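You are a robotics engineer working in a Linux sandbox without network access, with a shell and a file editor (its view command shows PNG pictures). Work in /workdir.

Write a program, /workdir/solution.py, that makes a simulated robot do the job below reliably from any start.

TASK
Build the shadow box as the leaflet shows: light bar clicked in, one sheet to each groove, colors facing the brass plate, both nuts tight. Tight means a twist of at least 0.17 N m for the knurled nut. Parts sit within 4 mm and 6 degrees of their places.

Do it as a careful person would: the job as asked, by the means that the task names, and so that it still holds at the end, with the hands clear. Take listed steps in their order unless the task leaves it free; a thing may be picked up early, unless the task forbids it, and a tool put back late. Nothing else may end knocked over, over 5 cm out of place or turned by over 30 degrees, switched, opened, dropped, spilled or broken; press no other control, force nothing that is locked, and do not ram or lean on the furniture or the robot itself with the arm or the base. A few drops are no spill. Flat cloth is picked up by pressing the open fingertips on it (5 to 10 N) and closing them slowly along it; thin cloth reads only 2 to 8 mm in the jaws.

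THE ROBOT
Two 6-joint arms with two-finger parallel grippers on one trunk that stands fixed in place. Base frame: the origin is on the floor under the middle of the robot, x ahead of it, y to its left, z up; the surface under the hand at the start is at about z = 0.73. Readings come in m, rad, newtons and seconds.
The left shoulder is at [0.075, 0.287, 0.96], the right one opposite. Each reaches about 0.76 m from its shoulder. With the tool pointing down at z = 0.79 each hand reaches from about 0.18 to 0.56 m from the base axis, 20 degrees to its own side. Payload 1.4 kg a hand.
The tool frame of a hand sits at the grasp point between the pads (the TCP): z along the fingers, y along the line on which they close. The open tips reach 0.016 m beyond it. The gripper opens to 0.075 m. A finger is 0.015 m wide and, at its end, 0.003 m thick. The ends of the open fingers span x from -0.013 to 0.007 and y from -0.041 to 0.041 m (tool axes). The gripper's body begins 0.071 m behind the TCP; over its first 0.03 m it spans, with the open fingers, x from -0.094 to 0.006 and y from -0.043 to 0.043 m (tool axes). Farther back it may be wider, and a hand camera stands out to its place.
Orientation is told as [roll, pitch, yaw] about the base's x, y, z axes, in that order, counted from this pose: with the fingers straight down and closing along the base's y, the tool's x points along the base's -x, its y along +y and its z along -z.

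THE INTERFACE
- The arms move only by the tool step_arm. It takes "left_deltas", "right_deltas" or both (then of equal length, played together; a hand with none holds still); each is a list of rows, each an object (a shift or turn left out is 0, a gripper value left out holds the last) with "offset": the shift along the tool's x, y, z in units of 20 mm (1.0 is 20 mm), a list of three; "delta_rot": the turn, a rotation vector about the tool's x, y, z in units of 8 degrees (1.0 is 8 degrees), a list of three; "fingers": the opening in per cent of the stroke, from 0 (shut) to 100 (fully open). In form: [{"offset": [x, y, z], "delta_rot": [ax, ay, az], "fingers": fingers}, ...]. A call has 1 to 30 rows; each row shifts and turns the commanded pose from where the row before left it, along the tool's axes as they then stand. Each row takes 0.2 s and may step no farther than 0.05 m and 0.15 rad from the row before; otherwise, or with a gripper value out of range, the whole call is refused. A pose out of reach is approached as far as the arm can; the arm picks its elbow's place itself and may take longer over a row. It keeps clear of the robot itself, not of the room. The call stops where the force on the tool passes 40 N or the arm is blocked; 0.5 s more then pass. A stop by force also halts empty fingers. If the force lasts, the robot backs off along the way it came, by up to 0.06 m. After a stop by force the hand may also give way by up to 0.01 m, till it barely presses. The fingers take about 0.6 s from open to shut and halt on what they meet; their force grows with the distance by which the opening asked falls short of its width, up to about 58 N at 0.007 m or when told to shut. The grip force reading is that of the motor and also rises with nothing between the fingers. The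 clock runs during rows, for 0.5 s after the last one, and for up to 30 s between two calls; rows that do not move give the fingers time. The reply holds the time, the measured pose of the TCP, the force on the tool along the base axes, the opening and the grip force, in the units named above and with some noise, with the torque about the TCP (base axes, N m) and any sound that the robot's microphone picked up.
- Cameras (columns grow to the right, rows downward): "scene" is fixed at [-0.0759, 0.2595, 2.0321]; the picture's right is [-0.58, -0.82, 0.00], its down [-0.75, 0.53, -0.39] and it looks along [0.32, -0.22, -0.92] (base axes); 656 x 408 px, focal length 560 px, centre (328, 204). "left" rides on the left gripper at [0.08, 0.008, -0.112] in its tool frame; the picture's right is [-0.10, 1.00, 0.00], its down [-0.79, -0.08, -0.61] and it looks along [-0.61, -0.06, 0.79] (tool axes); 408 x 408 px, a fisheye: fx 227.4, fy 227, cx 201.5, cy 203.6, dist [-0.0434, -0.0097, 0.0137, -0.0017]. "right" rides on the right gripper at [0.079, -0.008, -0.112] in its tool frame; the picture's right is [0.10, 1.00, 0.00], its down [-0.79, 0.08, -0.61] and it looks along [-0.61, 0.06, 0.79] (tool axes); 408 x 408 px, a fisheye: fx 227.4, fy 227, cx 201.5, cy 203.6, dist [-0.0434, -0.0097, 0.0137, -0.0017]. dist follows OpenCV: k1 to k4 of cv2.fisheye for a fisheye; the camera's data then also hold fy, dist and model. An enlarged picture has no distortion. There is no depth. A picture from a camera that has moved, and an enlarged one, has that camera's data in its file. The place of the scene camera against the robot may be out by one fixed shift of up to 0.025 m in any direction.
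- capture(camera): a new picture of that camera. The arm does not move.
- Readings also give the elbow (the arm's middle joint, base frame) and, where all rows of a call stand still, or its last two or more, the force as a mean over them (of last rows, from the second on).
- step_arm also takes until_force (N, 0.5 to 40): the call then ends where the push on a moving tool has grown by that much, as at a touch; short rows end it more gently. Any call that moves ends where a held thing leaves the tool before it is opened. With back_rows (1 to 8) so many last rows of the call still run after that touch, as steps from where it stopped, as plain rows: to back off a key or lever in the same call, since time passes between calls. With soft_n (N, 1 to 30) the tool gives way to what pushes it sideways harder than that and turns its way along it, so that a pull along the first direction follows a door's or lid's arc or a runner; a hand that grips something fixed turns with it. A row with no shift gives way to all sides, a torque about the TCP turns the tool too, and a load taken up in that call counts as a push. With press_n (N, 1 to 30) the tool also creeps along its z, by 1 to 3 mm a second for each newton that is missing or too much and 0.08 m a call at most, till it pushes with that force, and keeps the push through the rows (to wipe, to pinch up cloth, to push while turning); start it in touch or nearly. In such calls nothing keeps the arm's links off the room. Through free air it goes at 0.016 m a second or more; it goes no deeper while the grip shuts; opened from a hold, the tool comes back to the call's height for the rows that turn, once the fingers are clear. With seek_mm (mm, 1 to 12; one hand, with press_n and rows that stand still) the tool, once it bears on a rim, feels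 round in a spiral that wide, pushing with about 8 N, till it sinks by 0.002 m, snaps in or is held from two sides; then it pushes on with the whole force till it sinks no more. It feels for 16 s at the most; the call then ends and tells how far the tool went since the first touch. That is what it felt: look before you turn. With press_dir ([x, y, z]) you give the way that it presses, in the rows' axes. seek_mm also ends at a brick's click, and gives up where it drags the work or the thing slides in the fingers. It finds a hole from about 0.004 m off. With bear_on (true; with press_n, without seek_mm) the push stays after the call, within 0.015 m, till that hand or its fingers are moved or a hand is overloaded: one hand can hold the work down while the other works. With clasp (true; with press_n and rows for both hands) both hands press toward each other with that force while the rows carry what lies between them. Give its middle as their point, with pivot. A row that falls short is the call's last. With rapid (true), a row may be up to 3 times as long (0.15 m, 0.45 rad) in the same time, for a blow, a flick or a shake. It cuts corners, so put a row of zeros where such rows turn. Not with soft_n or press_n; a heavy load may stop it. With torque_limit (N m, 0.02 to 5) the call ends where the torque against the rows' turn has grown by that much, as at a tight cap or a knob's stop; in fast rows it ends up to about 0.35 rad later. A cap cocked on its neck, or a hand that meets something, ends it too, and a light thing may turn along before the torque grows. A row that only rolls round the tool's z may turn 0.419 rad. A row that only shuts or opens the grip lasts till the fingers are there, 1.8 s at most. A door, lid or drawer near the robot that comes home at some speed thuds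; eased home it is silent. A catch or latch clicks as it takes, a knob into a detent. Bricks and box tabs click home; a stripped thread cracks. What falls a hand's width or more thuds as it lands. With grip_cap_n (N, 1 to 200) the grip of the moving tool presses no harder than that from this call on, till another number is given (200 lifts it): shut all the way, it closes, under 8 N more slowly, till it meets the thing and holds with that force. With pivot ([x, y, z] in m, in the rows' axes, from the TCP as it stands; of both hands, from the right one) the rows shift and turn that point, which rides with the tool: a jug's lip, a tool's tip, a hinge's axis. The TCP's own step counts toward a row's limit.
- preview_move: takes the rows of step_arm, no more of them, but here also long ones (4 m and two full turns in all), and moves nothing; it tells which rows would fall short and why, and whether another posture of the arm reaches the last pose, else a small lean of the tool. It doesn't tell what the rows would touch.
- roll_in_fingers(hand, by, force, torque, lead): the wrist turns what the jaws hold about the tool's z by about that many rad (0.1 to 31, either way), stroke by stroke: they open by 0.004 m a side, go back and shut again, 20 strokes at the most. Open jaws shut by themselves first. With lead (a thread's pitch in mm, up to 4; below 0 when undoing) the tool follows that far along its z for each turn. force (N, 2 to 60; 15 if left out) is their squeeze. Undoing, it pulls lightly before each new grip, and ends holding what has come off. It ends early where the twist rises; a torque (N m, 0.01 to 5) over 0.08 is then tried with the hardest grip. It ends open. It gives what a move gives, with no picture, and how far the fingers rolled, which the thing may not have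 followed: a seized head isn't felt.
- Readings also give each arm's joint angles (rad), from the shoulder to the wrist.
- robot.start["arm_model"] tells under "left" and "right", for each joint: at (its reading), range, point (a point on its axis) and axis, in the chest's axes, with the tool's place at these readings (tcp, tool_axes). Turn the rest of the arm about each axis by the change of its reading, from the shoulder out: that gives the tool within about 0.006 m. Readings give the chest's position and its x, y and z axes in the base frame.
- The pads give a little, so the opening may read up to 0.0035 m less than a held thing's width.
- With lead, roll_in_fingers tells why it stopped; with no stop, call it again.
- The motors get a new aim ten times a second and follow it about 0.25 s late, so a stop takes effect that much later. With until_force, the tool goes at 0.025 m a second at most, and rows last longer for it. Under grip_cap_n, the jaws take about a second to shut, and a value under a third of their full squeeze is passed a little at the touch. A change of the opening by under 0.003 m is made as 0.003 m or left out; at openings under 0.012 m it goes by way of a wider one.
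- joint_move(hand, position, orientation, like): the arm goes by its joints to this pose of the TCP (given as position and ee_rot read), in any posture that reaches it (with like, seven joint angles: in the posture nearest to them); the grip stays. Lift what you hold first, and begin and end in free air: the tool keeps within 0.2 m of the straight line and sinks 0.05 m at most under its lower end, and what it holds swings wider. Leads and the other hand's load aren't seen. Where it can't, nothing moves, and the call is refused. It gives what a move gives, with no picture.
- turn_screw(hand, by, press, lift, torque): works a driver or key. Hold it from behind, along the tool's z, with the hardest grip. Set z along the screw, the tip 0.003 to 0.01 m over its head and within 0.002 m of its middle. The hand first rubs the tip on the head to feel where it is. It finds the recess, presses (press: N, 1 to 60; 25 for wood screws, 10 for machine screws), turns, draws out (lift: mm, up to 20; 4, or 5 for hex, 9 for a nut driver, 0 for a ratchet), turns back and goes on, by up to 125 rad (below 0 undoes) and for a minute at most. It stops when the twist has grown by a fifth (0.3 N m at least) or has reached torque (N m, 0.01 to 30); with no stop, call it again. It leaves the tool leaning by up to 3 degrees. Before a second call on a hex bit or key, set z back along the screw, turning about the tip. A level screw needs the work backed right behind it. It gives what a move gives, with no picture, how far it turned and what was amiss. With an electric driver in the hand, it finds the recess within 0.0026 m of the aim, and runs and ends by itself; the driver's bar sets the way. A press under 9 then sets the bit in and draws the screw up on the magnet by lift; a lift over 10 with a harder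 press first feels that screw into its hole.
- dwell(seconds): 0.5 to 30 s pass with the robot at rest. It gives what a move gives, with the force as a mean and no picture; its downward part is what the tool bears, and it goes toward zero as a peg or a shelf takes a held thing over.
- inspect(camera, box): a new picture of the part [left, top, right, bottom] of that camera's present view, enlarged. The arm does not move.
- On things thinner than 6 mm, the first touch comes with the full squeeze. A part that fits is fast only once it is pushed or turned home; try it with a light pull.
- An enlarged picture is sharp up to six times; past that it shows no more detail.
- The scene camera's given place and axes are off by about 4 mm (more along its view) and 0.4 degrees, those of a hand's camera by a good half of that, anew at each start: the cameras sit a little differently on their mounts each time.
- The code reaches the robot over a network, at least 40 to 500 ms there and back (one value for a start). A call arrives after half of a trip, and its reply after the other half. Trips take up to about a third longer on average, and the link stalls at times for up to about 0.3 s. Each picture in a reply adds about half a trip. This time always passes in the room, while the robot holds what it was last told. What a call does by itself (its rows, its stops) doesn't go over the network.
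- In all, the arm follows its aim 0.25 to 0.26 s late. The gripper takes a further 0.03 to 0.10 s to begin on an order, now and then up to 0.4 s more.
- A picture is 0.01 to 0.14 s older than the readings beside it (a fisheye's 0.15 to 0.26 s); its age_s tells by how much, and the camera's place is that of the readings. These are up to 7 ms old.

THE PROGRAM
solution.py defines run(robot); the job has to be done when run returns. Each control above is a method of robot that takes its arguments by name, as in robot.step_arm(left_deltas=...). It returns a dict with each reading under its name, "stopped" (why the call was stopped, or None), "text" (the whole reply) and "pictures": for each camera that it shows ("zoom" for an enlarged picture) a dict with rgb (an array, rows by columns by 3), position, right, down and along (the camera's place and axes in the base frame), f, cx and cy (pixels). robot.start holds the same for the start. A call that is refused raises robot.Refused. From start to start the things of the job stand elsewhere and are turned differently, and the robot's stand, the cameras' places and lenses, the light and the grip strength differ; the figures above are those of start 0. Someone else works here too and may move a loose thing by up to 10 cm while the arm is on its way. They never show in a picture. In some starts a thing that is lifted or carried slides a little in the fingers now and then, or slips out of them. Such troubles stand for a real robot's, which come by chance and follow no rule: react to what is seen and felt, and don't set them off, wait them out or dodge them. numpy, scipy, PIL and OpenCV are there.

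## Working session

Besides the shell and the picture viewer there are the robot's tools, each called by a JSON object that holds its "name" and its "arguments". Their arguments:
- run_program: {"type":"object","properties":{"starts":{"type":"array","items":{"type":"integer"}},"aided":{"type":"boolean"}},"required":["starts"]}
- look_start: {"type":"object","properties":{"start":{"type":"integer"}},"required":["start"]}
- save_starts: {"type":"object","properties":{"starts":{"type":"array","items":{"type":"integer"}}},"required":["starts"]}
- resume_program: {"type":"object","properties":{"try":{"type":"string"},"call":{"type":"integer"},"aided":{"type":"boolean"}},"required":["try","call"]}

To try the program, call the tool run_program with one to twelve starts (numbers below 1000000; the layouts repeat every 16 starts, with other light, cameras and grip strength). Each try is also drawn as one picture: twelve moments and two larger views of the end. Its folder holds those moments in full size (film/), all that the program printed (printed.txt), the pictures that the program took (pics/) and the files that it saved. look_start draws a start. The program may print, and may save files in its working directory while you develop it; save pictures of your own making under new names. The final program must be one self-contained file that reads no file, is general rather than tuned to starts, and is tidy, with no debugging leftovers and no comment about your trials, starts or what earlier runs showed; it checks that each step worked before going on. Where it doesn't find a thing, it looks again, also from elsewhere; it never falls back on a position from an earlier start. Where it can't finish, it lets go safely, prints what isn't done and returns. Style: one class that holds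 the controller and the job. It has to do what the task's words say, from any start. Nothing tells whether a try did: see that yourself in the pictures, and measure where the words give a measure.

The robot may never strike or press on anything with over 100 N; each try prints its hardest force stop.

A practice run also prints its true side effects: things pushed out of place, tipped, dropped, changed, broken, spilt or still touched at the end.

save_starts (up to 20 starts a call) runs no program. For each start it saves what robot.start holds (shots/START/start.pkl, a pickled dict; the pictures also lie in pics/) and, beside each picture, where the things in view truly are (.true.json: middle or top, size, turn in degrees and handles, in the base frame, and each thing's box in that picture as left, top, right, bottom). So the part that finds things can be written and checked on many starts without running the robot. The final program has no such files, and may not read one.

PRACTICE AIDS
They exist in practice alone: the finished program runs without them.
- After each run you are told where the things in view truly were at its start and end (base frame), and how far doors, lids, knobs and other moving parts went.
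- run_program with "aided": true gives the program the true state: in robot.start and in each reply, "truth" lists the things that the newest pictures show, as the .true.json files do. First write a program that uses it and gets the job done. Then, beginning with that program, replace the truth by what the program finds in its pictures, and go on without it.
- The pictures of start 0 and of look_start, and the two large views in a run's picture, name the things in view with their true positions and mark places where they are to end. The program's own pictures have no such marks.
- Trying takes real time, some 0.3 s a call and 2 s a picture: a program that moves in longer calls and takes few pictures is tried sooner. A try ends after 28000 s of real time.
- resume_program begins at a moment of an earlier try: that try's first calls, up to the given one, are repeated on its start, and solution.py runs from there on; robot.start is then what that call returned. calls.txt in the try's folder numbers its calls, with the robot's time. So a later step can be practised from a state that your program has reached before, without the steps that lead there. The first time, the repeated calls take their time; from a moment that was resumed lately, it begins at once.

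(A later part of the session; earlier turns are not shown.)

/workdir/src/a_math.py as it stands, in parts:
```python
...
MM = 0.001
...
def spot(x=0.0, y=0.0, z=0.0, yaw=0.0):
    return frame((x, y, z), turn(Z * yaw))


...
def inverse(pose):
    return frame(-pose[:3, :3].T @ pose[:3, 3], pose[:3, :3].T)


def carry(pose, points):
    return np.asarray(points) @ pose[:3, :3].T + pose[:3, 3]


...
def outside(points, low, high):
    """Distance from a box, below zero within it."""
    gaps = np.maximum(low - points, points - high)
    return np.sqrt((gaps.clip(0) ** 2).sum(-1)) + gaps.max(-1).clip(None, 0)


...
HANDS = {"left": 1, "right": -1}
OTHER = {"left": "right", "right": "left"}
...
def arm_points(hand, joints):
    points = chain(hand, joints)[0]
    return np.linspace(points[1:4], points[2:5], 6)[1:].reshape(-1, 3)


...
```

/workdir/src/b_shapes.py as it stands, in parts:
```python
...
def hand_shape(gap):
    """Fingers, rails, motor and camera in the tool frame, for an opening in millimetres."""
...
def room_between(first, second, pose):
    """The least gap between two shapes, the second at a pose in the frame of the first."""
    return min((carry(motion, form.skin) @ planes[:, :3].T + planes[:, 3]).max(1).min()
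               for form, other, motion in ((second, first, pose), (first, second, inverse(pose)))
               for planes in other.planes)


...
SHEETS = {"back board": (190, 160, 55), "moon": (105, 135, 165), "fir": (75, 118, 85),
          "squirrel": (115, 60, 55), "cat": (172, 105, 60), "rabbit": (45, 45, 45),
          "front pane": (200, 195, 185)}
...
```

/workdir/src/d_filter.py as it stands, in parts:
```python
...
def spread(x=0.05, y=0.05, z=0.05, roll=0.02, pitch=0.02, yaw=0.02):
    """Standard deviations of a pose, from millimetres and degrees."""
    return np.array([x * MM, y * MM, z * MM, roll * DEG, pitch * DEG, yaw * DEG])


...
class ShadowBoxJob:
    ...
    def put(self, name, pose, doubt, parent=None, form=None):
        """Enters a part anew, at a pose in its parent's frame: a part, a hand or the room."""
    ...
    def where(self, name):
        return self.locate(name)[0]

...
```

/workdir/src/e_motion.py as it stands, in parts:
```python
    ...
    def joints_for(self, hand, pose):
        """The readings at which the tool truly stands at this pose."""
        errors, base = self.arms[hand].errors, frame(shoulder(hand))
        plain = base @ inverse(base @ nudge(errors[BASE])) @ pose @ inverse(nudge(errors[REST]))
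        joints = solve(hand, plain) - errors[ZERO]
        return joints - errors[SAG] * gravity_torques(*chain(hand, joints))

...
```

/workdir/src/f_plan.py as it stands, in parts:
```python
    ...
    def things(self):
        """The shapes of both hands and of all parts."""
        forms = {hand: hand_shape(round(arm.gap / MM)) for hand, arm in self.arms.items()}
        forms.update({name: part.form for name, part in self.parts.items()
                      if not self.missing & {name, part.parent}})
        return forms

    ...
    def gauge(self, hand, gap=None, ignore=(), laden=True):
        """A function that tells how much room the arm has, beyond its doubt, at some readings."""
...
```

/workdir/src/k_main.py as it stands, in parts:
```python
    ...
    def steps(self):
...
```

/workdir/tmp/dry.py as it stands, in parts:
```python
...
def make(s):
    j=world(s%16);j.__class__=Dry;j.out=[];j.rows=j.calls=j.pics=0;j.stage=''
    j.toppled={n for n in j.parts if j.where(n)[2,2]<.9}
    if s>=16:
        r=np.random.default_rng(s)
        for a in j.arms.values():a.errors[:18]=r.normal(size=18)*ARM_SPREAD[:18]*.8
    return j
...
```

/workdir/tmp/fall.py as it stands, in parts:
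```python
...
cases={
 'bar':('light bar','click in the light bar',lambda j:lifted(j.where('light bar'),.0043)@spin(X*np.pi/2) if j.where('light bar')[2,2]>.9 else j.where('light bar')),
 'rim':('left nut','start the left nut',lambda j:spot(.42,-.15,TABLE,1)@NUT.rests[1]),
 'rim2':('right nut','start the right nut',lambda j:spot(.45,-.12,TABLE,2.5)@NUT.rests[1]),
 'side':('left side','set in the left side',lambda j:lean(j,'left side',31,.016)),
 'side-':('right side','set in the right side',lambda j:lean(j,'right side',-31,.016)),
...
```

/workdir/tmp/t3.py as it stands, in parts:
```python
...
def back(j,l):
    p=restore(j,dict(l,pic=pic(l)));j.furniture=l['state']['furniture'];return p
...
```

```bash
cd /workdir && cat src/j_steps.py src/k_main.py; cat dev/devjob.py
```

```text
    # ------------------------------------------------------------ the leaflet's steps

    def fit_bar(self):
        def plans(_):
            return [(tilt / 50 + abs(x) / 500, pinch((x, 0, 7), yaw, tilt * DEG),
                     spot(0, 35 * MM, 22 * MM, way)) for x, yaw, tilt, way
                    in product((-20, 0, 20), (0, np.pi), (0, 10, 20), (0, np.pi))]

        name = "light bar"
        self.begin(name)
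        if self.parts[name].parent == "wood tray":
            self.fetch_tray("right", 0)
        lying = [spin(-X * np.pi / 2) @ pinch((x, -9, -2.8), yaw, tilt * DEG)
                 for tilt in (0, 10) for x in both(35) for yaw in (0, np.pi)]
        hand, place = self.take(name, "right", plans, 16 * MM, 0.04, lying)
        self.bring(hand, name, place, 4.5 * MM, fan(45, 30) * HANDS[hand])
        self.enter(hand, name, place, 4.5 * MM)
        for force in (8, 14, 20, 26, 32):
            self.press(hand, name, place, force)
            if "heard: snap" in self.reply["text"]:
                return self.let_go(hand, name, place, 14 * MM, spread(0.3, 0.3, 1))
        raise Setback("the light bar has not clicked")

    def take_to(self, hand, name, plans, gap, height, makeshift):
        """Gets a part into one given hand; the other may have to stand it on the box first."""
        first, place = self.take(name, hand, plans, gap, height, makeshift)
        if first == hand:
            return place
        self.set_down(first, name, place, gap)
        return self.take(name, hand, plans, gap, height)[1]

    def fit_side(self, hand):
        def plans(taker):
            slot = spot(-78.25 * MM * side, 0, 8 * MM, np.pi / 2 * (1 - side))
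            halts = [spot(x * MM * side, y * MM, 26 * MM, side * np.pi / 2)
                     for x, y in ((0, 0), (0, -30), (15, -40))]
            return [(abs(tilt) / 40 + k / 10,
                     pinch((0, 21 * HANDS[taker], 110), 90 * DEG * HANDS[taker], tilt * DEG), place)
                    for tilt in (-10, 0, 10, 20, 30)
                    for k, place in enumerate([slot] if taker == hand else halts)]

        name, side = hand + " side", HANDS[hand]
        place = self.take_to(hand, name, plans, 26 * MM, 0.05, edge_pinches(50, 132, np.pi / 2))
        self.bring(hand, name, place, 18 * MM, fan(60, 60) * side)
        self.enter(hand, name, place, 18 * MM, -50 * MM * side * Y, [4])
        for force in (4, 10, 20):
            if self.press(hand, name, place, force) < 1.5 * MM:
                break
        self.sight_load(name)
        self.confirm(name, place, 10 * MM, 8 * MM)
        self.leave(hand, name, place, 21 * MM, spread(0.3, 0.3, 0.3, 0.1, 0.12, 0.2))

    def sort_trays(self):
        for hand, nearest in (("left", 0.345), ("right", 0)):
            self.begin(TRAYS[hand], hand)
            self.fetch_tray(hand, nearest)
            self.sort_sheets(hand)

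    def fit_sheet(self, name):
        def plans(taker):
            yaw = np.pi / 2 * (1 - HANDS[taker])
            return [(abs(x) / 500 + tilt / 200, pinch((x, 0, 100), yaw, tilt * DEG), place)
                    for x in (-30, -15, 0, 15, 30) for tilt in range(0, 41, 5)]

        place = spot(0, (3 - list(SHEETS).index(name)) * 14 * MM, 26 * MM)
        hand, _ = self.take(name, "left", plans, 20 * MM, 0.122, edge_pinches(76.4, 112))
        self.bring(hand, name, place, 114 * MM, np.r_[fan(35, 30), fan(130, 15)] * HANDS[hand])
        self.enter(hand, name, place, 114 * MM, stages=[98, 75, 1])
        self.sight_load(name)
        self.confirm(name, place, 10 * MM, 8 * MM)
        self.leave(hand, name, place, 7 * MM, spread(2, 0.5, 0.5, 0.3, 0.3, 0.3))

    def fit_lid(self):
        """A lid that is on the rods already is not lifted again, as it would jam on them."""
        def plans(_):
            ways = [np.pi * round(heading(self.parts[name].pose) / np.pi)] if threaded else (0, np.pi)
            return [(abs(yaw % 180 - 90) / -300 + tilt / 30, pinch((0, 0, 21), yaw * DEG, tilt * DEG),
                     spot(z=140 * MM, yaw=way))
                    for yaw in range(0, 360, 15) for tilt in (0, 10) for way in ways]

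        name, threaded = "lid", self.parts["lid"].parent == "plinth"
        hand, place = self.take(name, "right", plans, 36 * MM, 0 if threaded else 0.05)
        if threaded:
            self.post_cameras(hand, name, place, fan(60, 60) * HANDS[hand])
        else:
            self.bring(hand, name, place, 27 * MM, fan(60, 60) * HANDS[hand])
            self.enter(hand, name, place, 27 * MM, stages=[12])
        self.stir(hand, name, place)
        self.leave(hand, name, place, 34 * MM, spread(0.5, 0.5, 0.3, 0.2, 0.2, 0.3))

    def start_nut(self, hand):
        """Slips a nut over a rod, down to where the thread begins."""
        def plans(taker):
            here, plinth = heading(self.where(name)), heading(self.where("plinth"))
            targets = [(-99, 0)] if taker == hand else [(-35, -35), (0, -42)]
            lasts = (-45, -30, -60) if taker == hand else (60, 45, 75, 90)
            return [(0.1 * k, pinch((0, 0, 3), first * DEG - here),
                     spot(x * MM * side, y * MM, LID_TOP, (last * side - first) * DEG + here - plinth))
                    for first in range(-90, 91, 15) for k, last in enumerate(lasts) for x, y in targets]

        name, side = NUTS[hand], HANDS[hand]
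        rolled = [spot(z=7.5 * MM, yaw=a * DEG) @ spin(X * np.pi / 2) @ pinch((0, 0, -4), yaw * DEG)
                  for a in range(0, 360, 15) for yaw in range(0, 360, 90)]
        place = self.take_to(hand, name, plans, 32 * MM, 0.04, rolled)
        self.bring(hand, name, place, 15 * MM)
        self.enter(hand, name, place, 15 * MM)
        if self.press(hand, name, place, 0) < 2.5 * MM:
            self.parts[name].pose = self.parts[name].pose @ spot(z=14 * MM) @ spin(X * np.pi)
            self.toppled.add(name)
            raise Setback(f"the {name} passes the thread, so it is upside down")
        self.relax(hand)
        self.put(name, lifted(place, 6 * MM), spread(0.3, 0.3, 0.6), "plinth")
        self.grip(hand, 38 * MM)

    def round_nut(self, name, yaw):
        return frame(self.where(name)[:3, 3]) @ pinch((0, 0, 4), yaw)

    def facing(self, hand):
        """The hand's turn about the upright, counted so that it does not jump within its range."""
        middle = -HANDS[hand] * 45 * DEG
        return middle + wrap(heading(self.where(hand) @ frame(rotation=DOWN)) - middle)

    def sweep(self, hand, name):
        """The hand's turns, clockwise, for the longest stroke that it can make on a nut."""
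        yaws = np.arange(105, -106, -7.5) * DEG - HANDS[hand] * 45 * DEG
        fine = [self.reaches(hand, self.round_nut(name, yaw), 0.06) for yaw in yaws]
        return max(np.split(yaws, np.flatnonzero(np.diff(fine)) + 1)[not fine[0]::2], key=len)

    def wind_back(self, hand, name, yaw):
        """Turns the open hand round a nut for a new stroke; returns the nut's height over the lid."""
        now = self.facing(hand)
        turns = np.linspace(now, yaw, int(abs(yaw - now) / 0.135) + 2)[1:]
        self.glide(hand, *[self.round_nut(name, a) for a in turns], pace=0.05)
        self.sight_nut(hand, name)
        self.glide(hand, self.round_nut(name, yaw))
        return self.parts[name].pose[2, 3] - LID_TOP

    def sight_nut(self, hand, name):
        """Measures a nut on its rod, if it can be against the box."""
        self.loosen("plinth", spread(1.5, 1.5, yaw=1))
        self.loosen(name, spread(z=0.25))
        picture = self.photo(hand, carry(self.where(name), 5 * NUT.corners))
        if not any(self.see(picture, name, *others, strays=[("plinth", spread(6, 6, yaw=3))])
                   for others in (self.woodwork("plinth"), [])):
            raise Setback(f"the {name} is not seen on its rod", "plinth")

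    def twist(self, hand, name):
        """Turns a nut on in small steps, and tells if it takes the twist that is asked for."""
        proofs = 0
        for yaw in self.facing(hand) - np.arange(1, 26) * 3 * DEG:
            pose = self.round_nut(name, yaw)
            if proofs == 3 or not self.reaches(hand, pose, 0.02):
                break
            self.glide(hand, pose, pace=0.05, free=False, push=-BEARING * Z)
            proofs += self.reply[hand + "_torque"][2] > TIGHT + WRIST_FRICTION
        return proofs >= 2

    def stroke(self, hand, name, yaws, seating):
        """Turns a nut on, near its seat bearing down to keep the box still; returns angle and tightness."""
        self.grip(hand, 0)
        start, tight = self.facing(hand), False
        if self.holds(hand, name):
            try:
                self.play(hand, [self.arms[hand].wish] * 3, free=False, push=-BEARING * Z * seating)
                self.glide(hand, *[self.round_nut(name, yaw) for yaw in yaws], pace=0.05,
                           free=False, push=self.arms[hand].push, torque_limit=1.5 * TIGHT)
            except Setback:
                tight = seating and self.holds(hand, name) and self.twist(hand, name)
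        angle = start - self.facing(hand)
        self.relax(hand)
        self.grip(hand, 38 * MM)
        self.parts[name].pose = lifted(self.parts[name].pose, -angle / (2 * np.pi) * PITCH)
        return angle, tight

    def screw(self, hand, slack=-np.inf):
        """Turns a nut till it is tight or stands a given slack over the lid; returns the angle."""
        name, total = NUTS[hand], 0
        self.begin(name, hand)
        yaws = self.sweep(hand, name)
        if np.linalg.norm((self.where(hand) - self.round_nut(name, 0))[:3, 3]) > 8 * MM:
            self.grip(hand, 38 * MM)
            self.travel(hand, lifted(self.round_nut(name, yaws[0]), 0.025))
            self.sight_nut(hand, name)
        for _ in range(int(70 / (yaws[0] - yaws[-1]))):
            height = self.wind_back(hand, name, yaws[0])
            angle, done = (0, True) if height < slack else self.stroke(hand, name, yaws, height < 3 * MM)
            total += angle
            if done:
                self.rise(hand, 0.03)
                return total
        raise Setback(f"the {name} does not come tight")

    def tighten_nuts(self):
        """Goes from nut to nut, as one may ease the other, till one is found tight as it stands."""
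        for count, hand in enumerate([*HANDS] * 4):
            if self.screw(hand) < 65 * DEG and count >= 2:
                return
        raise Setback("the nuts do not stay tight")

    # ------------------------------------------------------------ the whole job

    def steps(self):
        return [("find the parts", self.survey),
                ("turn the plinth", self.face_plinth),
                ("click in the light bar", self.fit_bar),
                *[(f"set in the {hand} side", partial(self.fit_side, hand)) for hand in ("right", "left")],
                ("tell the sheets apart", self.sort_trays),
                *[(f"slide in the {name}", partial(self.fit_sheet, name)) for name in SHEETS],
                ("put on the lid", self.fit_lid),
                ("start the right nut", partial(self.start_nut, "right")),
                ("run down the right nut", partial(self.screw, "right", 2 * MM)),
                ("start the left nut", partial(self.start_nut, "left")),
                ("tighten the nuts", self.tighten_nuts),
                ("put the trays back", self.return_trays)]

    def recover(self, lost):
        """Draws the hands clear after a setback, and notes what has to be looked for again."""
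        for hand in HANDS:
            self.relax(hand)
            for name in self.load(hand):
                if not self.holds(hand, name):
                    self.attach(name, None, spread())
                    lost += (name,)
            with suppress(Setback):
                self.come_clear(hand)
        for name in lost:
            parent = self.parts[name].parent
            if parent in BASES:
                self.missing.add(parent)
            if parent is None or (parent in BASES and "plinth" not in lost
                                  and name in (*LOOSE, *self.strayed)):
                self.missing.add(name)
            if name not in BASES:
                self.strayed.add(name)

    def attempt(self, step):
        """Tries a step a few times, and tells if it has worked."""
        lost = None
        for _ in range(5):
            try:
                if lost is not None:
                    self.recover(lost)
                step()
                return True
            except Setback as setback:
                print(f"Setback: {setback}.")
                lost = setback.lost
        return False

    def give_up(self, hand):
        """Sets a load down where it was taken from, and moves the hand out of the way."""
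        arm = self.arms[hand]
        for name in self.load(hand):
            with suppress(Setback):
                self.travel(hand, lifted(arm.origin, 0.04))
                self.glide(hand, arm.origin, pace=4 * MM, free=False)
            self.attach(name, None, spread())
        self.grip(hand, arm.gap + 0.012)
        with suppress(Setback):
            self.park(hand)

    def run(self):
        steps = self.steps()
        while steps and self.attempt(steps[0][1]):
            steps.pop(0)
        if steps:
            for hand in HANDS:
                self.give_up(hand)
            print("Not done: " + ", ".join(title for title, _ in steps) + ".")
        else:
            print("The shadow box is built.")


def run(robot):
    ShadowBoxJob(robot).run()

import pickle, time, traceback, base64, zlib, re
LOG = open('log.txt', 'w'); REC = open('rec.pkl', 'wb')
def say(*a): print(*a, file=LOG, flush=True)
class Counted:
    fuse = None
    def __init__(self, robot, n=0): self.r = robot; self.n = n; self.start = robot.start; self.Refused = robot.Refused; self.t = 0; self.truth = []; self.known = {}; self.watch(robot.start)
    def watch(self, r):
        if not r.get('truth'): return
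        self.truth = r['truth']; T = {}
        for t in r['truth']: T.setdefault(t['name'], []).append(np.r_[np.array(t['centre']) / MM, t.get('yaw', 0), t.get('tilt', 0)])
        for n, ps in T.items():
            old = self.known.setdefault(n, [])
            for p in ps:
                if not any(np.linalg.norm((p - q)[:3]) < 6 and abs(p - q)[4] < 4 for q in old[-40:] if len(ps) > 1 or 'nut' in n or 'side' in n or q is old[-1]):
                    if old: say('   truth#%d %s %s' % (self.n, n, np.round(p).astype(int)))
                    old.append(p)
    def __getattr__(self, name):
        f = getattr(self.r, name)
        def call(**k):
            self.n += 1
            key = self.fuse and self.fuse[0] + '_deltas'
            if name == 'step_arm' and key in k and 'offset' in k[key][0]:
                rows = k[key]
                if self.fuse[1] < len(rows):
                    i, w = self.fuse[1:]; self.fuse = None; rows = rows[:i + 3][:28]; rows[min(i, len(rows) - 1)]['fingers'] = w
                    r = f(**{key: rows + [{}, {}]}); self.n += 1; r = f(**{key: [{'fingers': 0}]}); self.t = r['t']; say('   #%d DROPPED' % self.n)
                    return dict(r, text='out of reach')
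                self.fuse[1] -= len(rows)
            r = f(**k); self.t = r.get('t', self.t)
            extra = [l for l in r['text'].split('\n') if l.strip() and not re.match(r'(t:|left_|right_|chest|left joints|right joints|picture|camera|stops so far)', l)]
            if name not in ('inspect', 'capture') and extra: say('   #%d %s: %s' % (self.n, name, ' | '.join(extra)[:600]))
            self.watch(r)
            return r
        return call
class Dev(ShadowBoxJob):
    missing = set(); done = 0; aims = None; tag = 'start'; shots = 0
    def __init__(self, robot, ck=None):
        if ck is None: super().__init__(Counted(robot)); return
        d = pickle.loads(zlib.decompress(base64.b64decode(ck)))
        self.robot = Counted(robot, d.pop('calls')); self.__dict__.update(d); self.shots = 0
        for n, p in self.parts.items(): p.form = form_of(n)
        for a in self.arms.values(): a.push = getattr(a, 'push', 0 * Z); a.anchor = getattr(a, 'anchor', a.read[:3, 3])
        self.note(robot.start) if 'left_position' in robot.start else None
    def check(self, tag):
        d = {k: v for k, v in self.__dict__.items() if k not in ('robot', 'parts', 'reply', 'lenses')}
        d['parts'] = {n: SimpleNamespace(**{**vars(p), 'form': None}) for n, p in self.parts.items()}
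        d['lenses'] = {n: dict(l, rgb=np.zeros(l['rgb'].shape[:2], bool)) for n, l in self.lenses.items()}
        d['calls'] = self.robot.n
        pickle.dump(d, open('ck_%d.pkl' % self.robot.n, 'wb')); say('== %s: checkpoint %d t=%.0f cpu=%.0f' % (tag, self.robot.n, self.robot.t, time.process_time()))
    def steps(self):
        def wrapped(title, step):
            def f():
                self.tag = title.split(' the ')[-1]; self.aims = None
                try: step()
                except Setback as e: say('!! %s: %s @%s' % (self.tag, e, '>'.join(l.name for l in traceback.extract_tb(e.__traceback__)[1:]))); self.peek(); raise
                self.done += 1; self.peek(False); self.check(title)
            return f
        return [(t, wrapped(t, s)) for t, s in super().steps()][self.done:STOP]
    def take_over(self, hand, name, *a):
        super().take_over(hand, name, *a)
        if DROPS.get(name): k = DROPS[name].pop(0); self.robot.fuse = k and [hand, k, (self.arms[hand].gap + .006) / .075 * 100]
    def peek(self, tell=True):
        if PEEK:
            self.robot.capture(camera='scene'); T = true_poses(self.robot.truth); out = []
            for n in self.things().keys() - HANDS.keys():
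                ps = T.get(n) or T.get(n.split()[-1])
                if ps:
                    d = min((p - self.where(n) for p in ps), key=lambda d: np.linalg.norm(d[:3, 3]))[:3, 3] / MM
                    if np.linalg.norm(d) > 14: out.append('%s %s' % (n, np.round(d)))
            if out and tell: say('   ?? model off:', *out)
    def recover(self, lost):
        self.check('before recovery %s' % (lost,)); self.aims = None
        try: super().recover(lost)
        except Setback as e: say('!! recovery: %s' % e); raise
    def develop(self, hand, picture):
        self.shots += 1
        pickle.dump(dict(number=self.shots - 1, cam=hand, pic=dict(picture, rgb=cv2.imencode('.png', picture['rgb'])[1]), tag=self.tag, r={k: v for k, v in self.reply.items() if k not in ('pictures', 'text', 'truth')}, truth=self.robot.truth, call=self.robot.n, state=self.snapshot()), REC); REC.flush()
        return dict(super().develop(hand, picture), number=self.shots - 1)
    def match(self, picture, names):
        f = super().match(picture, names); f.number = picture['number']; f.names = names; self.tried.append(f)
        pickle.dump(dict(fit=picture['number'], names=names, q=f.quality, px=f.marks.pixels if f.count else None, hits=f.marks.hits if f.count else None), REC)
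        return f
    tried = []
    def pick_out(self, hand, name, *a):
        Dev.tried = []; r = super().pick_out(hand, name, *a); p = r.start[1][name] @ nudge(r.change[self.parts[name].index:][:6]) if r else np.eye(4)
        say(' pick[%d] %s %s %s' % (r.number if r else -1, hand, name, 'at %s %.0f' % (np.round(p[:3, 3] / MM), heading(p) / DEG) if r and r.likeness > LIKELY else 'NONE'), ' '.join('%.2f' % max(f.likeness, g.likeness) for f, g in zip(self.tried[::2], self.tried[1::2])), *['ev %.0f/%.0f' % (f.evidence, g.evidence) for f, g in zip(self.tried[::2], self.tried[1::2]) if r is f or r is g]); return r
    def find_front(self, hand, name):
        super().find_front(hand, name); say(' front[%d] %s %s' % (self.shots - 1, name, heading(self.where(name)) // DEG), *['%.0f/%.2f' % (f.evidence, f.likeness) for f in self.tried[-2:]])
    def see(self, picture, *names, **k):
        h = picture['hand']; before = {n: inverse(self.where(h)) @ self.where(n) for n in names[:2]}; Dev.tried = []
        r = super().see(picture, *names, **k); f = max(self.tried, key=lambda f: f.quality)
        say(' see[%d] %s q%s n%d s%.1f%s' % (picture['number'], h, '/'.join('%.2f' % f.quality for f in self.tried), f.count, f.surprise, '' if r else ' FAIL'),
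            '; '.join('%s %s' % (n, show(inverse(before[n]) @ inverse(self.where(h)) @ self.where(n))) for n in before), ' '.join('%.2f/%d' % (f.marks.hits[f.marks.part == k].sum() / max(1, (f.marks.part == k).sum()), (f.marks.part == k).sum()) for k in range(len(names))) if f.count and len(names) > 1 else '')
        if self.aims and r: say('      rel', show(inverse(self.where('plinth') @ self.aims[1]) @ self.where(self.aims[0])))
        return r
    def bring(self, hand, name, place, *a): self.aims = name, place; super().bring(hand, name, place, *a)
    def off_place(self, name, place): say('   off', name, show(inverse(self.where('plinth') @ place) @ self.where(name))); return super().off_place(name, place)
    def sort_sheets(self, hand):
        super().sort_sheets(hand); say(' sorted', [(n, round(self.parts[n].pose[1, 3] / MM)) for n in RACKED[hand]])
    def stroke(self, hand, name, yaws, *a):
        r = super().stroke(hand, name, yaws, *a); say(' stroke', name, round((yaws[0] - yaws[-1]) / DEG), 'turned %.0f' % (r[0] / DEG), r[1], 'h %.1f' % (self.parts[name].pose[2, 3] / MM - 152), [(t['centre'][2], t['yaw']) for t in self.robot.truth if 'nut' in t['name'] or 'lid' in t['name']]); return r
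    def watch(self, hand, *a):
        r = super().watch(hand, *a); say(' watch', hand, r, round(heading(self.where(hand) @ frame(rotation=DOWN)) / DEG)); return r
    def grip(self, hand, gap, **k):
        g = super().grip(hand, gap, **k); say(' grip %s %.1f -> %.1f (%.0f N)' % (hand, gap / MM, g / MM, self.reply[hand + '_grip_force'])); return g
    def play(self, hand, path, *a, **k):
        try: super().play(hand, path, *a, **k)
        finally:
            arm = self.arms[hand]
            say(' move#%d %s rows %d at %s lag %s F %s Tz %.2f gap %.1f' % (self.robot.n, hand, len(path), np.round(self.where(hand)[:3, 3] / MM).astype(int), np.round(self.err(hand, self.true_tool(hand, arm.wish)[0]), 1), arm.force, self.reply[hand + '_torque'][2], arm.gap / MM))
    def snapshot(self):
        return dict(mount={h: a.mount for h, a in self.arms.items()}, cov=self.covariance.astype(np.float32), errors={h: a.errors.copy() for h, a in self.arms.items()},
            parts={n: (p.index, p.pose.copy(), p.parent) for n, p in self.parts.items()}, furniture=self.furniture, missing=set(self.missing))
    def err(self, hand, pose):
        a = self.where(hand); return np.r_[(a[:3, 3] - pose[:3, 3]) / MM, twist_of(a @ inverse(pose))[3:] / DEG]
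def P(p, yaw=0, tilt=0, lean=0): return frame(p, pointing(yaw * DEG, tilt * DEG, lean * DEG))
CK = None; STOP = None; DROPS = {}; PEEK = True
def body(j): j.run()
def run(robot):
    j = Dev(robot, CK)
    try: body(j)
    except Exception: tb = traceback.format_exc().split('\n'); say('!! ERROR', ' '.join([l.split()[-1] for l in tb if 'File' in l] + tb[-2:])); print(tb[-2]); j.check('fail')
    REC.flush(); say('end t=%.0f' % j.robot.t)
```

```bash
cd /workdir && cat tmp/src_041/[a-y]_*.py > solution.py && python3 -m py_compile solution.py && wc -l solution.py && cat tmp/fall.py && cat tmp/dry.py && cat tmp/ed.py
```

```text
1844 solution.py
import sys;sys.path.insert(0,'tmp')
from dry import *
class F(Dry):
    def take_hold(self,hand,name,grasp,gap,*a):
        super().take_hold(hand,name,grasp,gap,*a);t=carry(grasp,TIP)/MM;p=self.where(hand)
        self.out.append('%s tip%s dir%s room %.0f'%(hand[0],np.round(t).astype(int),np.round(p[:3,2],1),joint_room(self.arms[hand].joints)/DEG))
        if self.parts[name].parent in HANDS:
            g=self.parts[name].parent;self.out.append('hands %.1f'%(room_between(self.things()[g],hand_shape(round(gap/MM)),self.parts[name].pose@grasp)/MM))
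def lean(j,n,a,up=.019): f=j.parts[n].form;return lifted(j.where(n),up)@spin(f.along*a*DEG)
cases={
 'bar':('light bar','click in the light bar',lambda j:lifted(j.where('light bar'),.0043)@spin(X*np.pi/2) if j.where('light bar')[2,2]>.9 else j.where('light bar')),
 'rim':('left nut','start the left nut',lambda j:spot(.42,-.15,TABLE,1)@NUT.rests[1]),
 'rim2':('right nut','start the right nut',lambda j:spot(.45,-.12,TABLE,2.5)@NUT.rests[1]),
 'side':('left side','set in the left side',lambda j:lean(j,'left side',31,.016)),
 'side-':('right side','set in the right side',lambda j:lean(j,'right side',-31,.016)),
 'flat':('right side','set in the right side',lambda j:spot(*(j.where('right side')[:2,3]+(0,-.088)),TABLE+.006,-np.pi/2)@spin(Y*6*DEG)@SIDE.rests[1]),
 'back':('back board','slide in the back board',lambda j:lean(j,'back board',30)),
 'moon':('moon','slide in the moon',lambda j:lean(j,'moon',-36)),
 'moon+':('moon','slide in the moon',lambda j:lean(j,'moon',36)),
}
for a in sys.argv[1:]:
    s,c=a.split(':');j=make(int(s));j.__class__=F;st=dict(j.steps());name,title,f=cases[c]
    for t in ['turn the plinth']+['tell the sheets apart']*(name in SHEETS):st[t]()
    if name in SHEETS or 'nut' in name:
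        for h,sd in HANDS.items(): j.put(h+' side',spot(-78.25*MM*sd,0,8*MM,np.pi/2*(1-sd)),spread(),'plinth')
    if 'nut' in name: j.put('lid',spot(z=.14),spread(),'plinth')
    j.put(name,f(j),spread());j.toppled.add(name);j.out=[];t=time.time()
    try: st[title]()
    except Setback as e: j.out.append('FAIL %s @%s'%(e,[l.name for l in traceback.extract_tb(e.__traceback__)][1:-1]))
    print(a,'%.0fs'%(time.time()-t),*dict.fromkeys(j.out),sep=' | ',flush=True)
import sys;sys.path.insert(0,'tmp')
from feas import *
import traceback
class Dry(ShadowBoxJob):
    target='moon'
    def play(self,hand,path,free=True,**k):
        a=self.arms[hand];room=min(map(joint_room,path[1:] or path)) if isinstance(path,list) else min(map(joint_room,path))
        if room<.02: self.out.append('!room %s %s %.0f j%d'%(self.stage,hand,room/DEG,1+np.argmin(np.min([np.minimum(q-JOINT_LOW,JOINT_HIGH-q) for q in path],0))))
        self.rows+=len(path);self.calls+=1
        a.joints=a.wish=np.clip(path[-1],JOINT_LOW,JOINT_HIGH);self.reply=dict(text='heard: snap')
    def grip(self,hand,gap,**k):
        self.calls+=1
        self.arms[hand].gap=gap if gap else self.parts[self.target].form.width-.001
        return self.arms[hand].gap
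    def press(self,hand,name,*a): super().press(hand,name,*a);return .006*('nut' in name)
    def either_way(self,*a): pass
    def adopt(self,*a): pass
    def sight_nut(self,*a): pass
    def holds(self,*a): return True
    def take_hold(self,hand,name,grasp,gap,*a):
        self.target=name;super().take_hold(hand,name,grasp,gap,*a)
        c=self.gauge(hand,gap,ignore=[name])(self.arms[hand].joints)
        if c<.001 and name!='left nut':self.out.append('!tight %s %.1f'%(name,c/MM))
        if V and 'tray' in name: self.out.append('%s at %s'%(name,np.round(grasp[:2,3]/MM)))
    def let_go(self,hand,name,place,gap,*a):
        c=self.gauge(hand,gap,laden=False)(self.arms[hand].joints)
        if c<.000 and name!='left nut':self.out.append('!tight release %s %.1f'%(name,c/MM))
        super().let_go(hand,name,place,gap,*a)
    def stroke(self,hand,name,yaws,*a):
        self.target=name;super().stroke(hand,name,yaws,*a);self.parts[name].pose=lifted(self.parts[name].pose,-.005)
        if (yaws[0]-yaws[-1])/DEG<130:self.out.append('sweep %.0f'%((yaws[0]-yaws[-1])/DEG))
        return 0,a[0]
    def look(self,*a,**k): self.pics+=1;return True
    def survey(self): [self.hover(h,self.where('plinth')[:3,3]) for h in HANDS];self.park_both();self.find_front(self.nearer_hand('plinth'),'plinth')
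    def sort_sheets(self,hand): self.watch(hand, np.vstack([carry(self.where(name), SHEET_BORDER) for name in RACKED[hand]]), fan(0,45))
    def watch(self,hand,points,yaw):
        t=time.time();r=super().watch(hand,points,yaw);p=self.where(hand);e=self.camera(hand)[0][:3,3]
        d=points.mean(0)-e
        if V or not r:self.out.append('%s'%self.stage[:4]+(' %.0f/%.0f/%.0f/%.1f'%(np.arctan2(d[1],d[0])/DEG,np.arcsin(-unit(d)[2])/DEG,100*np.linalg.norm(d),self.in_sight(points,e,hand).mean()) if r else ' none'))
        return r
V='-v' in sys.argv
def make(s):
    j=world(s%16);j.__class__=Dry;j.out=[];j.rows=j.calls=j.pics=0;j.stage=''
    j.toppled={n for n in j.parts if j.where(n)[2,2]<.9}
    if s>=16:
        r=np.random.default_rng(s)
        for a in j.arms.values():a.errors[:18]=r.normal(size=18)*ARM_SPREAD[:18]*.8
    return j
if __name__=='__main__':
  for s in [int(a) for a in sys.argv[1:] if a[0]!='-']:
    j=make(s);t=time.time()
    for title,f in j.steps():
        j.stage=title.split(' the ')[-1]
        try:f()
        except Setback as e:
            j.out.append('FAIL %s: %s @%s'%(j.stage,e,[l.name for l in traceback.extract_tb(e.__traceback__)][1:-1]));break
    print('%d: rows %d %.0fs'%(s,j.rows,time.time()-t),*dict.fromkeys(j.out),sep=' | ',flush=True)
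import os;os.chdir('/workdir')
def sub(f,a,b,c=1):
    s=open(f).read(); assert a in s,(f,a); open(f,'w').write(s.replace(a,b,c))
def cut(f,a,b,new):
    s=open(f).read();i=s.index(a);k=s.index(b,i) if b else len(s);open(f,'w').write(s[:i]+new+s[k:])
```

{"name": "run_program", "arguments": {"starts": [47]}}

```text
start 47: the program ran to its end; ended at 1956 s after 876 calls; force stops 0; side effects: none; picture: runs/043_start47/film.png
truly, at the start (base frame, m): shadow box plinth middle [0.366, -0.026, 0.813], turned -83.0 degrees; grooved side middle [0.285, 0.195, 0.801], turned -90.0 degrees; grooved side middle [0.435, 0.195, 0.801], turned -90.0 degrees; rabbit paper-cut middle [0.362, 0.328, 0.791], turned -90.0 degrees; cat paper-cut middle [0.486, 0.328, 0.791], turned -90.0 degrees; squirrel paper-cut middle [0.238, 0.328, 0.791], turned -90.0 degrees; fir paper-cut middle [0.424, 0.328, 0.791], turned -90.0 degrees; moon paper-cut middle [0.299, 0.328, 0.791], turned -90.0 degrees; front pane middle [0.434, -0.296, 0.791], turned -89.0 degrees; back board middle [0.484, -0.295, 0.791], turned -89.0 degrees; shadow box lid middle [0.271, -0.298, 0.753], turned -89.0 degrees; light bar middle [0.378, -0.297, 0.744], turned -89.0 degrees; knurled nut middle [0.395, -0.194, 0.742], turned 5.0 degrees; knurled nut middle [0.38, -0.398, 0.742], turned 91.0 degrees; woodwork tray middle [0.354, -0.297, 0.742], turned -89.0 degrees; paper-cut tray middle [0.36, 0.29, 0.742], turned -90.0 degrees
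truly, at the end (base frame, m): shadow box plinth middle [0.274, 0.0, 0.813], turned -92.0 degrees; grooved side middle [0.276, 0.077, 0.805], turned -91.0 degrees; grooved side middle [0.272, -0.078, 0.805], turned 89.0 degrees; rabbit paper-cut middle [0.246, -0.002, 0.813], turned -91.0 degrees; cat paper-cut middle [0.26, -0.002, 0.813], turned -92.0 degrees; squirrel paper-cut middle [0.274, 0.0, 0.813], turned -92.0 degrees; fir paper-cut middle [0.287, -0.003, 0.813], turned -91.0 degrees; moon paper-cut middle [0.302, -0.003, 0.813], turned -92.0 degrees; front pane middle [0.231, 0.003, 0.813], turned -91.0 degrees; shadow box lid middle [0.274, -0.001, 0.889], turned -91.0 degrees; knurled nut middle [0.276, 0.099, 0.89], turned -56.0 degrees; paper-cut tray middle [0.36, 0.29, 0.742], turned -90.0 degrees; woodwork tray middle [0.354, -0.297, 0.742], turned -89.0 degrees
Setback: the front pane does not go in.
Setback: the right arm has stopped: stopped in row 5 (right hand): the held thing left the tool; the commanded pose is now the measured one.
The shadow box is built.
```

View /workdir/runs/043_start47/film.png

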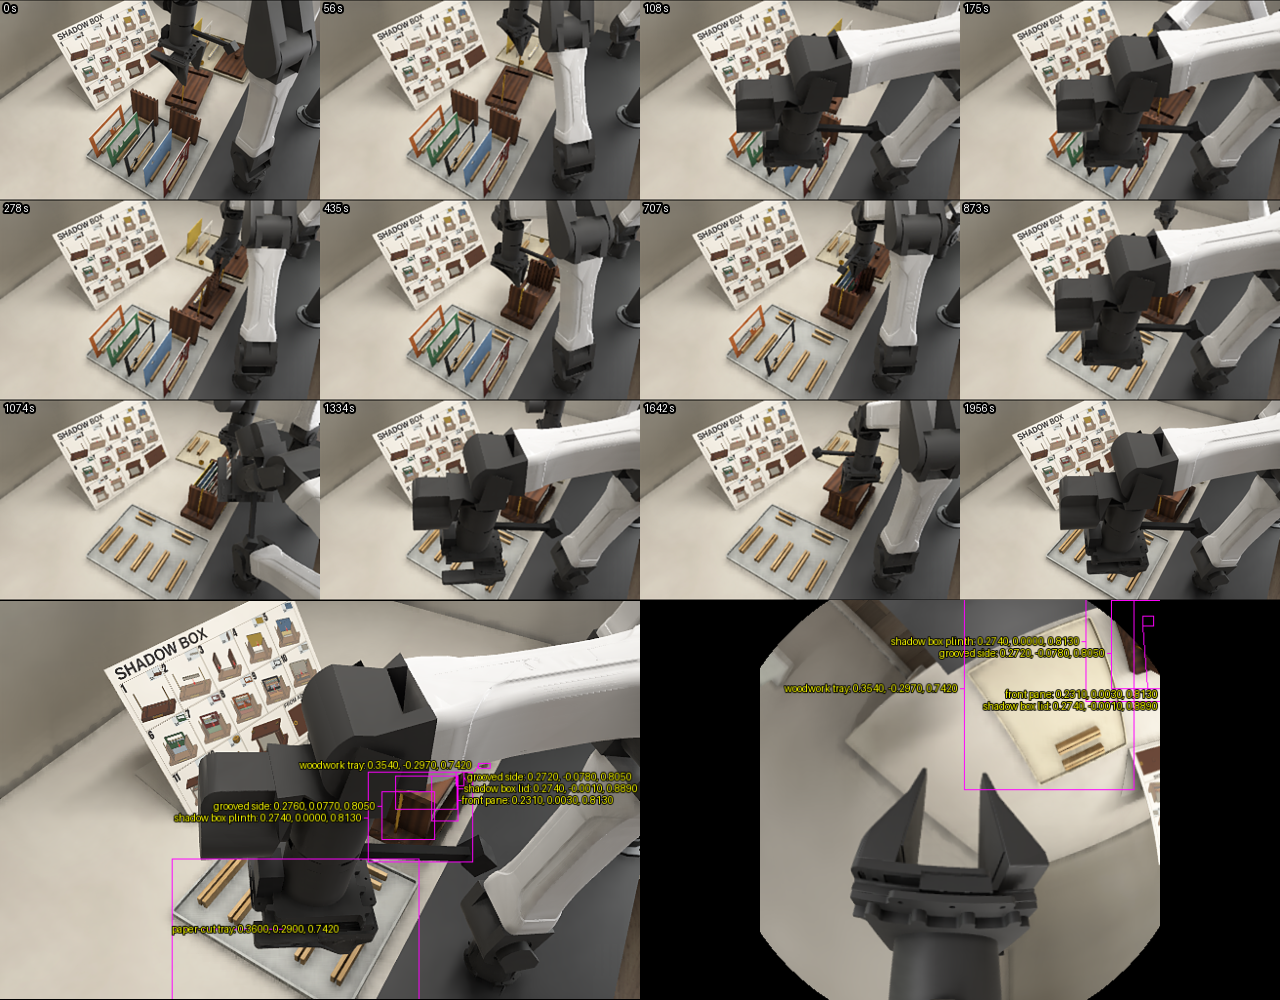

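```bash
cd /workdir && cat runs/043_start47/printed.txt; ls runs/043_start47 runs/043_start47/film; head -5 runs/043_start47/calls.txt; grep -n -i "left the tool" runs/043_start47/calls.txt | head
```

```text
Setback: the front pane does not go in.
Setback: the right arm has stopped: stopped in row 5 (right hand): the held thing left the tool; the commanded pose is now the measured one.
The shadow box is built.
runs/043_start47:
calls.txt
film
film.png
pics
printed.txt
solution.py

runs/043_start47/film:
00_0s.png
01_56s.png
02_108s.png
03_175s.png
04_278s.png
05_435s.png
06_707s.png
07_873s.png
08_1074s.png
09_1334s.png
10_1642s.png
11_1956s.png
1 1.3 s step_arm
2 1.7 s inspect
3 6.4 s step_arm
4 7.9 s step_arm
5 8.3 s inspect
```

```bash
cd /workdir && cat > tmp/f3.py <<'EOF'
import sys;sys.path.insert(0,'tmp')
from dry import *
import re
src=open('tmp/fall.py').read().split('for a in sys.argv')[0]
exec(src)
class G(F):
    def travel(self,hand,pose):
        goal=self.joints_for(hand,pose);c=self.gauge(hand)(goal)
        if c<-.005:
            o=OTHER[hand];body=carry(pose,hand_shape(round(self.arms[hand].gap/MM)).skin);links=arm_points(hand,goal);ol=arm_points(o,self.arms[o].joints)
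            f=self.things()[o];back=inverse(self.where(o))
            self.out.append('travel %s c %.0f: body-body %s link-body %.0f body-link %.0f link-link %.0f real %.0f'%(hand,c/MM,np.round(outside(carry(back,body)[:,None],f.boxes[:,0],f.boxes[:,1]).min(0)/MM).astype(int),outside(carry(back,links)[:,None],f.boxes[:,0],f.boxes[:,1]).min()/MM,cdist(body,ol).min()/MM,cdist(links,ol).min()/MM,room_between(f,self.things()[hand],back@pose)/MM))
        super().travel(hand,pose)
for a in sys.argv[1:]:
    s,c=a.split(':');j=make(int(s));j.__class__=G;st=dict(j.steps());name,title,f=cases[c]
    for t in ['turn the plinth']+['tell the sheets apart']*(name in SHEETS):st[t]()
    if name in SHEETS or 'nut' in name:
        for h,sd in HANDS.items(): j.put(h+' side',spot(-78.25*MM*sd,0,8*MM,np.pi/2*(1-sd)),spread(),'plinth')
    if 'nut' in name: j.put('lid',spot(z=.14),spread(),'plinth')
    j.put(name,f(j),spread());j.toppled.add(name);j.out=[];t=time.time()
    try: st[title]()
    except Setback as e: j.out.append('FAIL %s @%s'%(e,[l.name for l in traceback.extract_tb(e.__traceback__)][1:-1]))
    print(a,'%.0fs'%(time.time()-t),*dict.fromkeys(j.out),sep='\n   ',flush=True)
EOF
head -20 tmp/feas.py; python3 tmp/f3.py 1:rim2 1:moon 9:bar
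```

```text
import sys;sys.path.insert(0,'dev')
from off import *
def truth(s):
    th={}
    for c in ['scene','left','right']:
        for t in json.load(open(f'/workdir/shots/{s}/pics/000_{c}.true.json'))['things']: th[(t['name'],tuple(t['centre']))]=t
    return list(th.values())
def world(s):
    j=ShadowBoxJob(SimpleNamespace(start=pickle.load(open(f'/workdir/shots/{s}/start.pkl','rb'))))
    seed_truth(j,truth(s))
    for h,sd in HANDS.items(): j.arms[h].joints=solve(h,frame((0.21, 0.44 * sd, 1.02), pointing(40 * DEG * sd, 10 * DEG)))
    return j
def pin(tip,yaw,tilt,lean=0): return frame(np.array(tip)*MM,pointing(yaw*DEG,tilt*DEG,lean*DEG))@frame(-TIP)
def rep(j,hand,name,params,stations,gap,pref=lambda p:0,ign=()):
    opts=[(pref(p),[s@pin(*p) for s in stations]) for p in params]
    t=time.time();k,c=j.best_pose(hand,opts,gap,ignore=[name,*ign]);cl=j.gauge(hand,gap,[name,*ign])
    qs=[j.joints_for(hand,p) for p in opts[k][1]]
    return '%s %s c%.2f room %s cl %s'%(name,params[k],c,[round(joint_room(q)/DEG) for q in qs],[round(cl(q)/MM) for q in qs])
if __name__=='__main__':
  for s in map(int,sys.argv[1:]):
1:rim2
   3s
   r tip[ 0 -4  8] dir[ 0.  0. -1.] room 25
   travel left c -21: body-body [ 56  77 120   0  17  39  54   0  12  32  53 149] link-body 145 body-link 130 link-link 276 real 8
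   FAIL something is in the left arm's way @['start_nut', 'take_to', 'take', 'set_right', 'pass_on', 'take_hold', 'take_hold', 'take_hold', 'travel']
1:moon
   12s
   l tip[64  0 15] dir[-0.3  0.6 -0.8] room 23
   !tight moon -26.3
   r tip[ 15   0 100] dir[ 0.7  0.4 -0.6] room 33
   hands 22.2
9:bar
   5s
   !tight light bar 0.3
   r tip[35 -3  9] dir[ 0.  0. -1.] room 21
   !tight light bar -2.1
   l tip[0 0 7] dir[-0.1 -0.9 -0.4] room 27
   hands 21.0
   travel left c -7: body-body [339 366 356 370 375 381 388 345 342 339 341 338] link-body 358 body-link 311 link-link 361 real 136
   !tight release light bar -5.9
```

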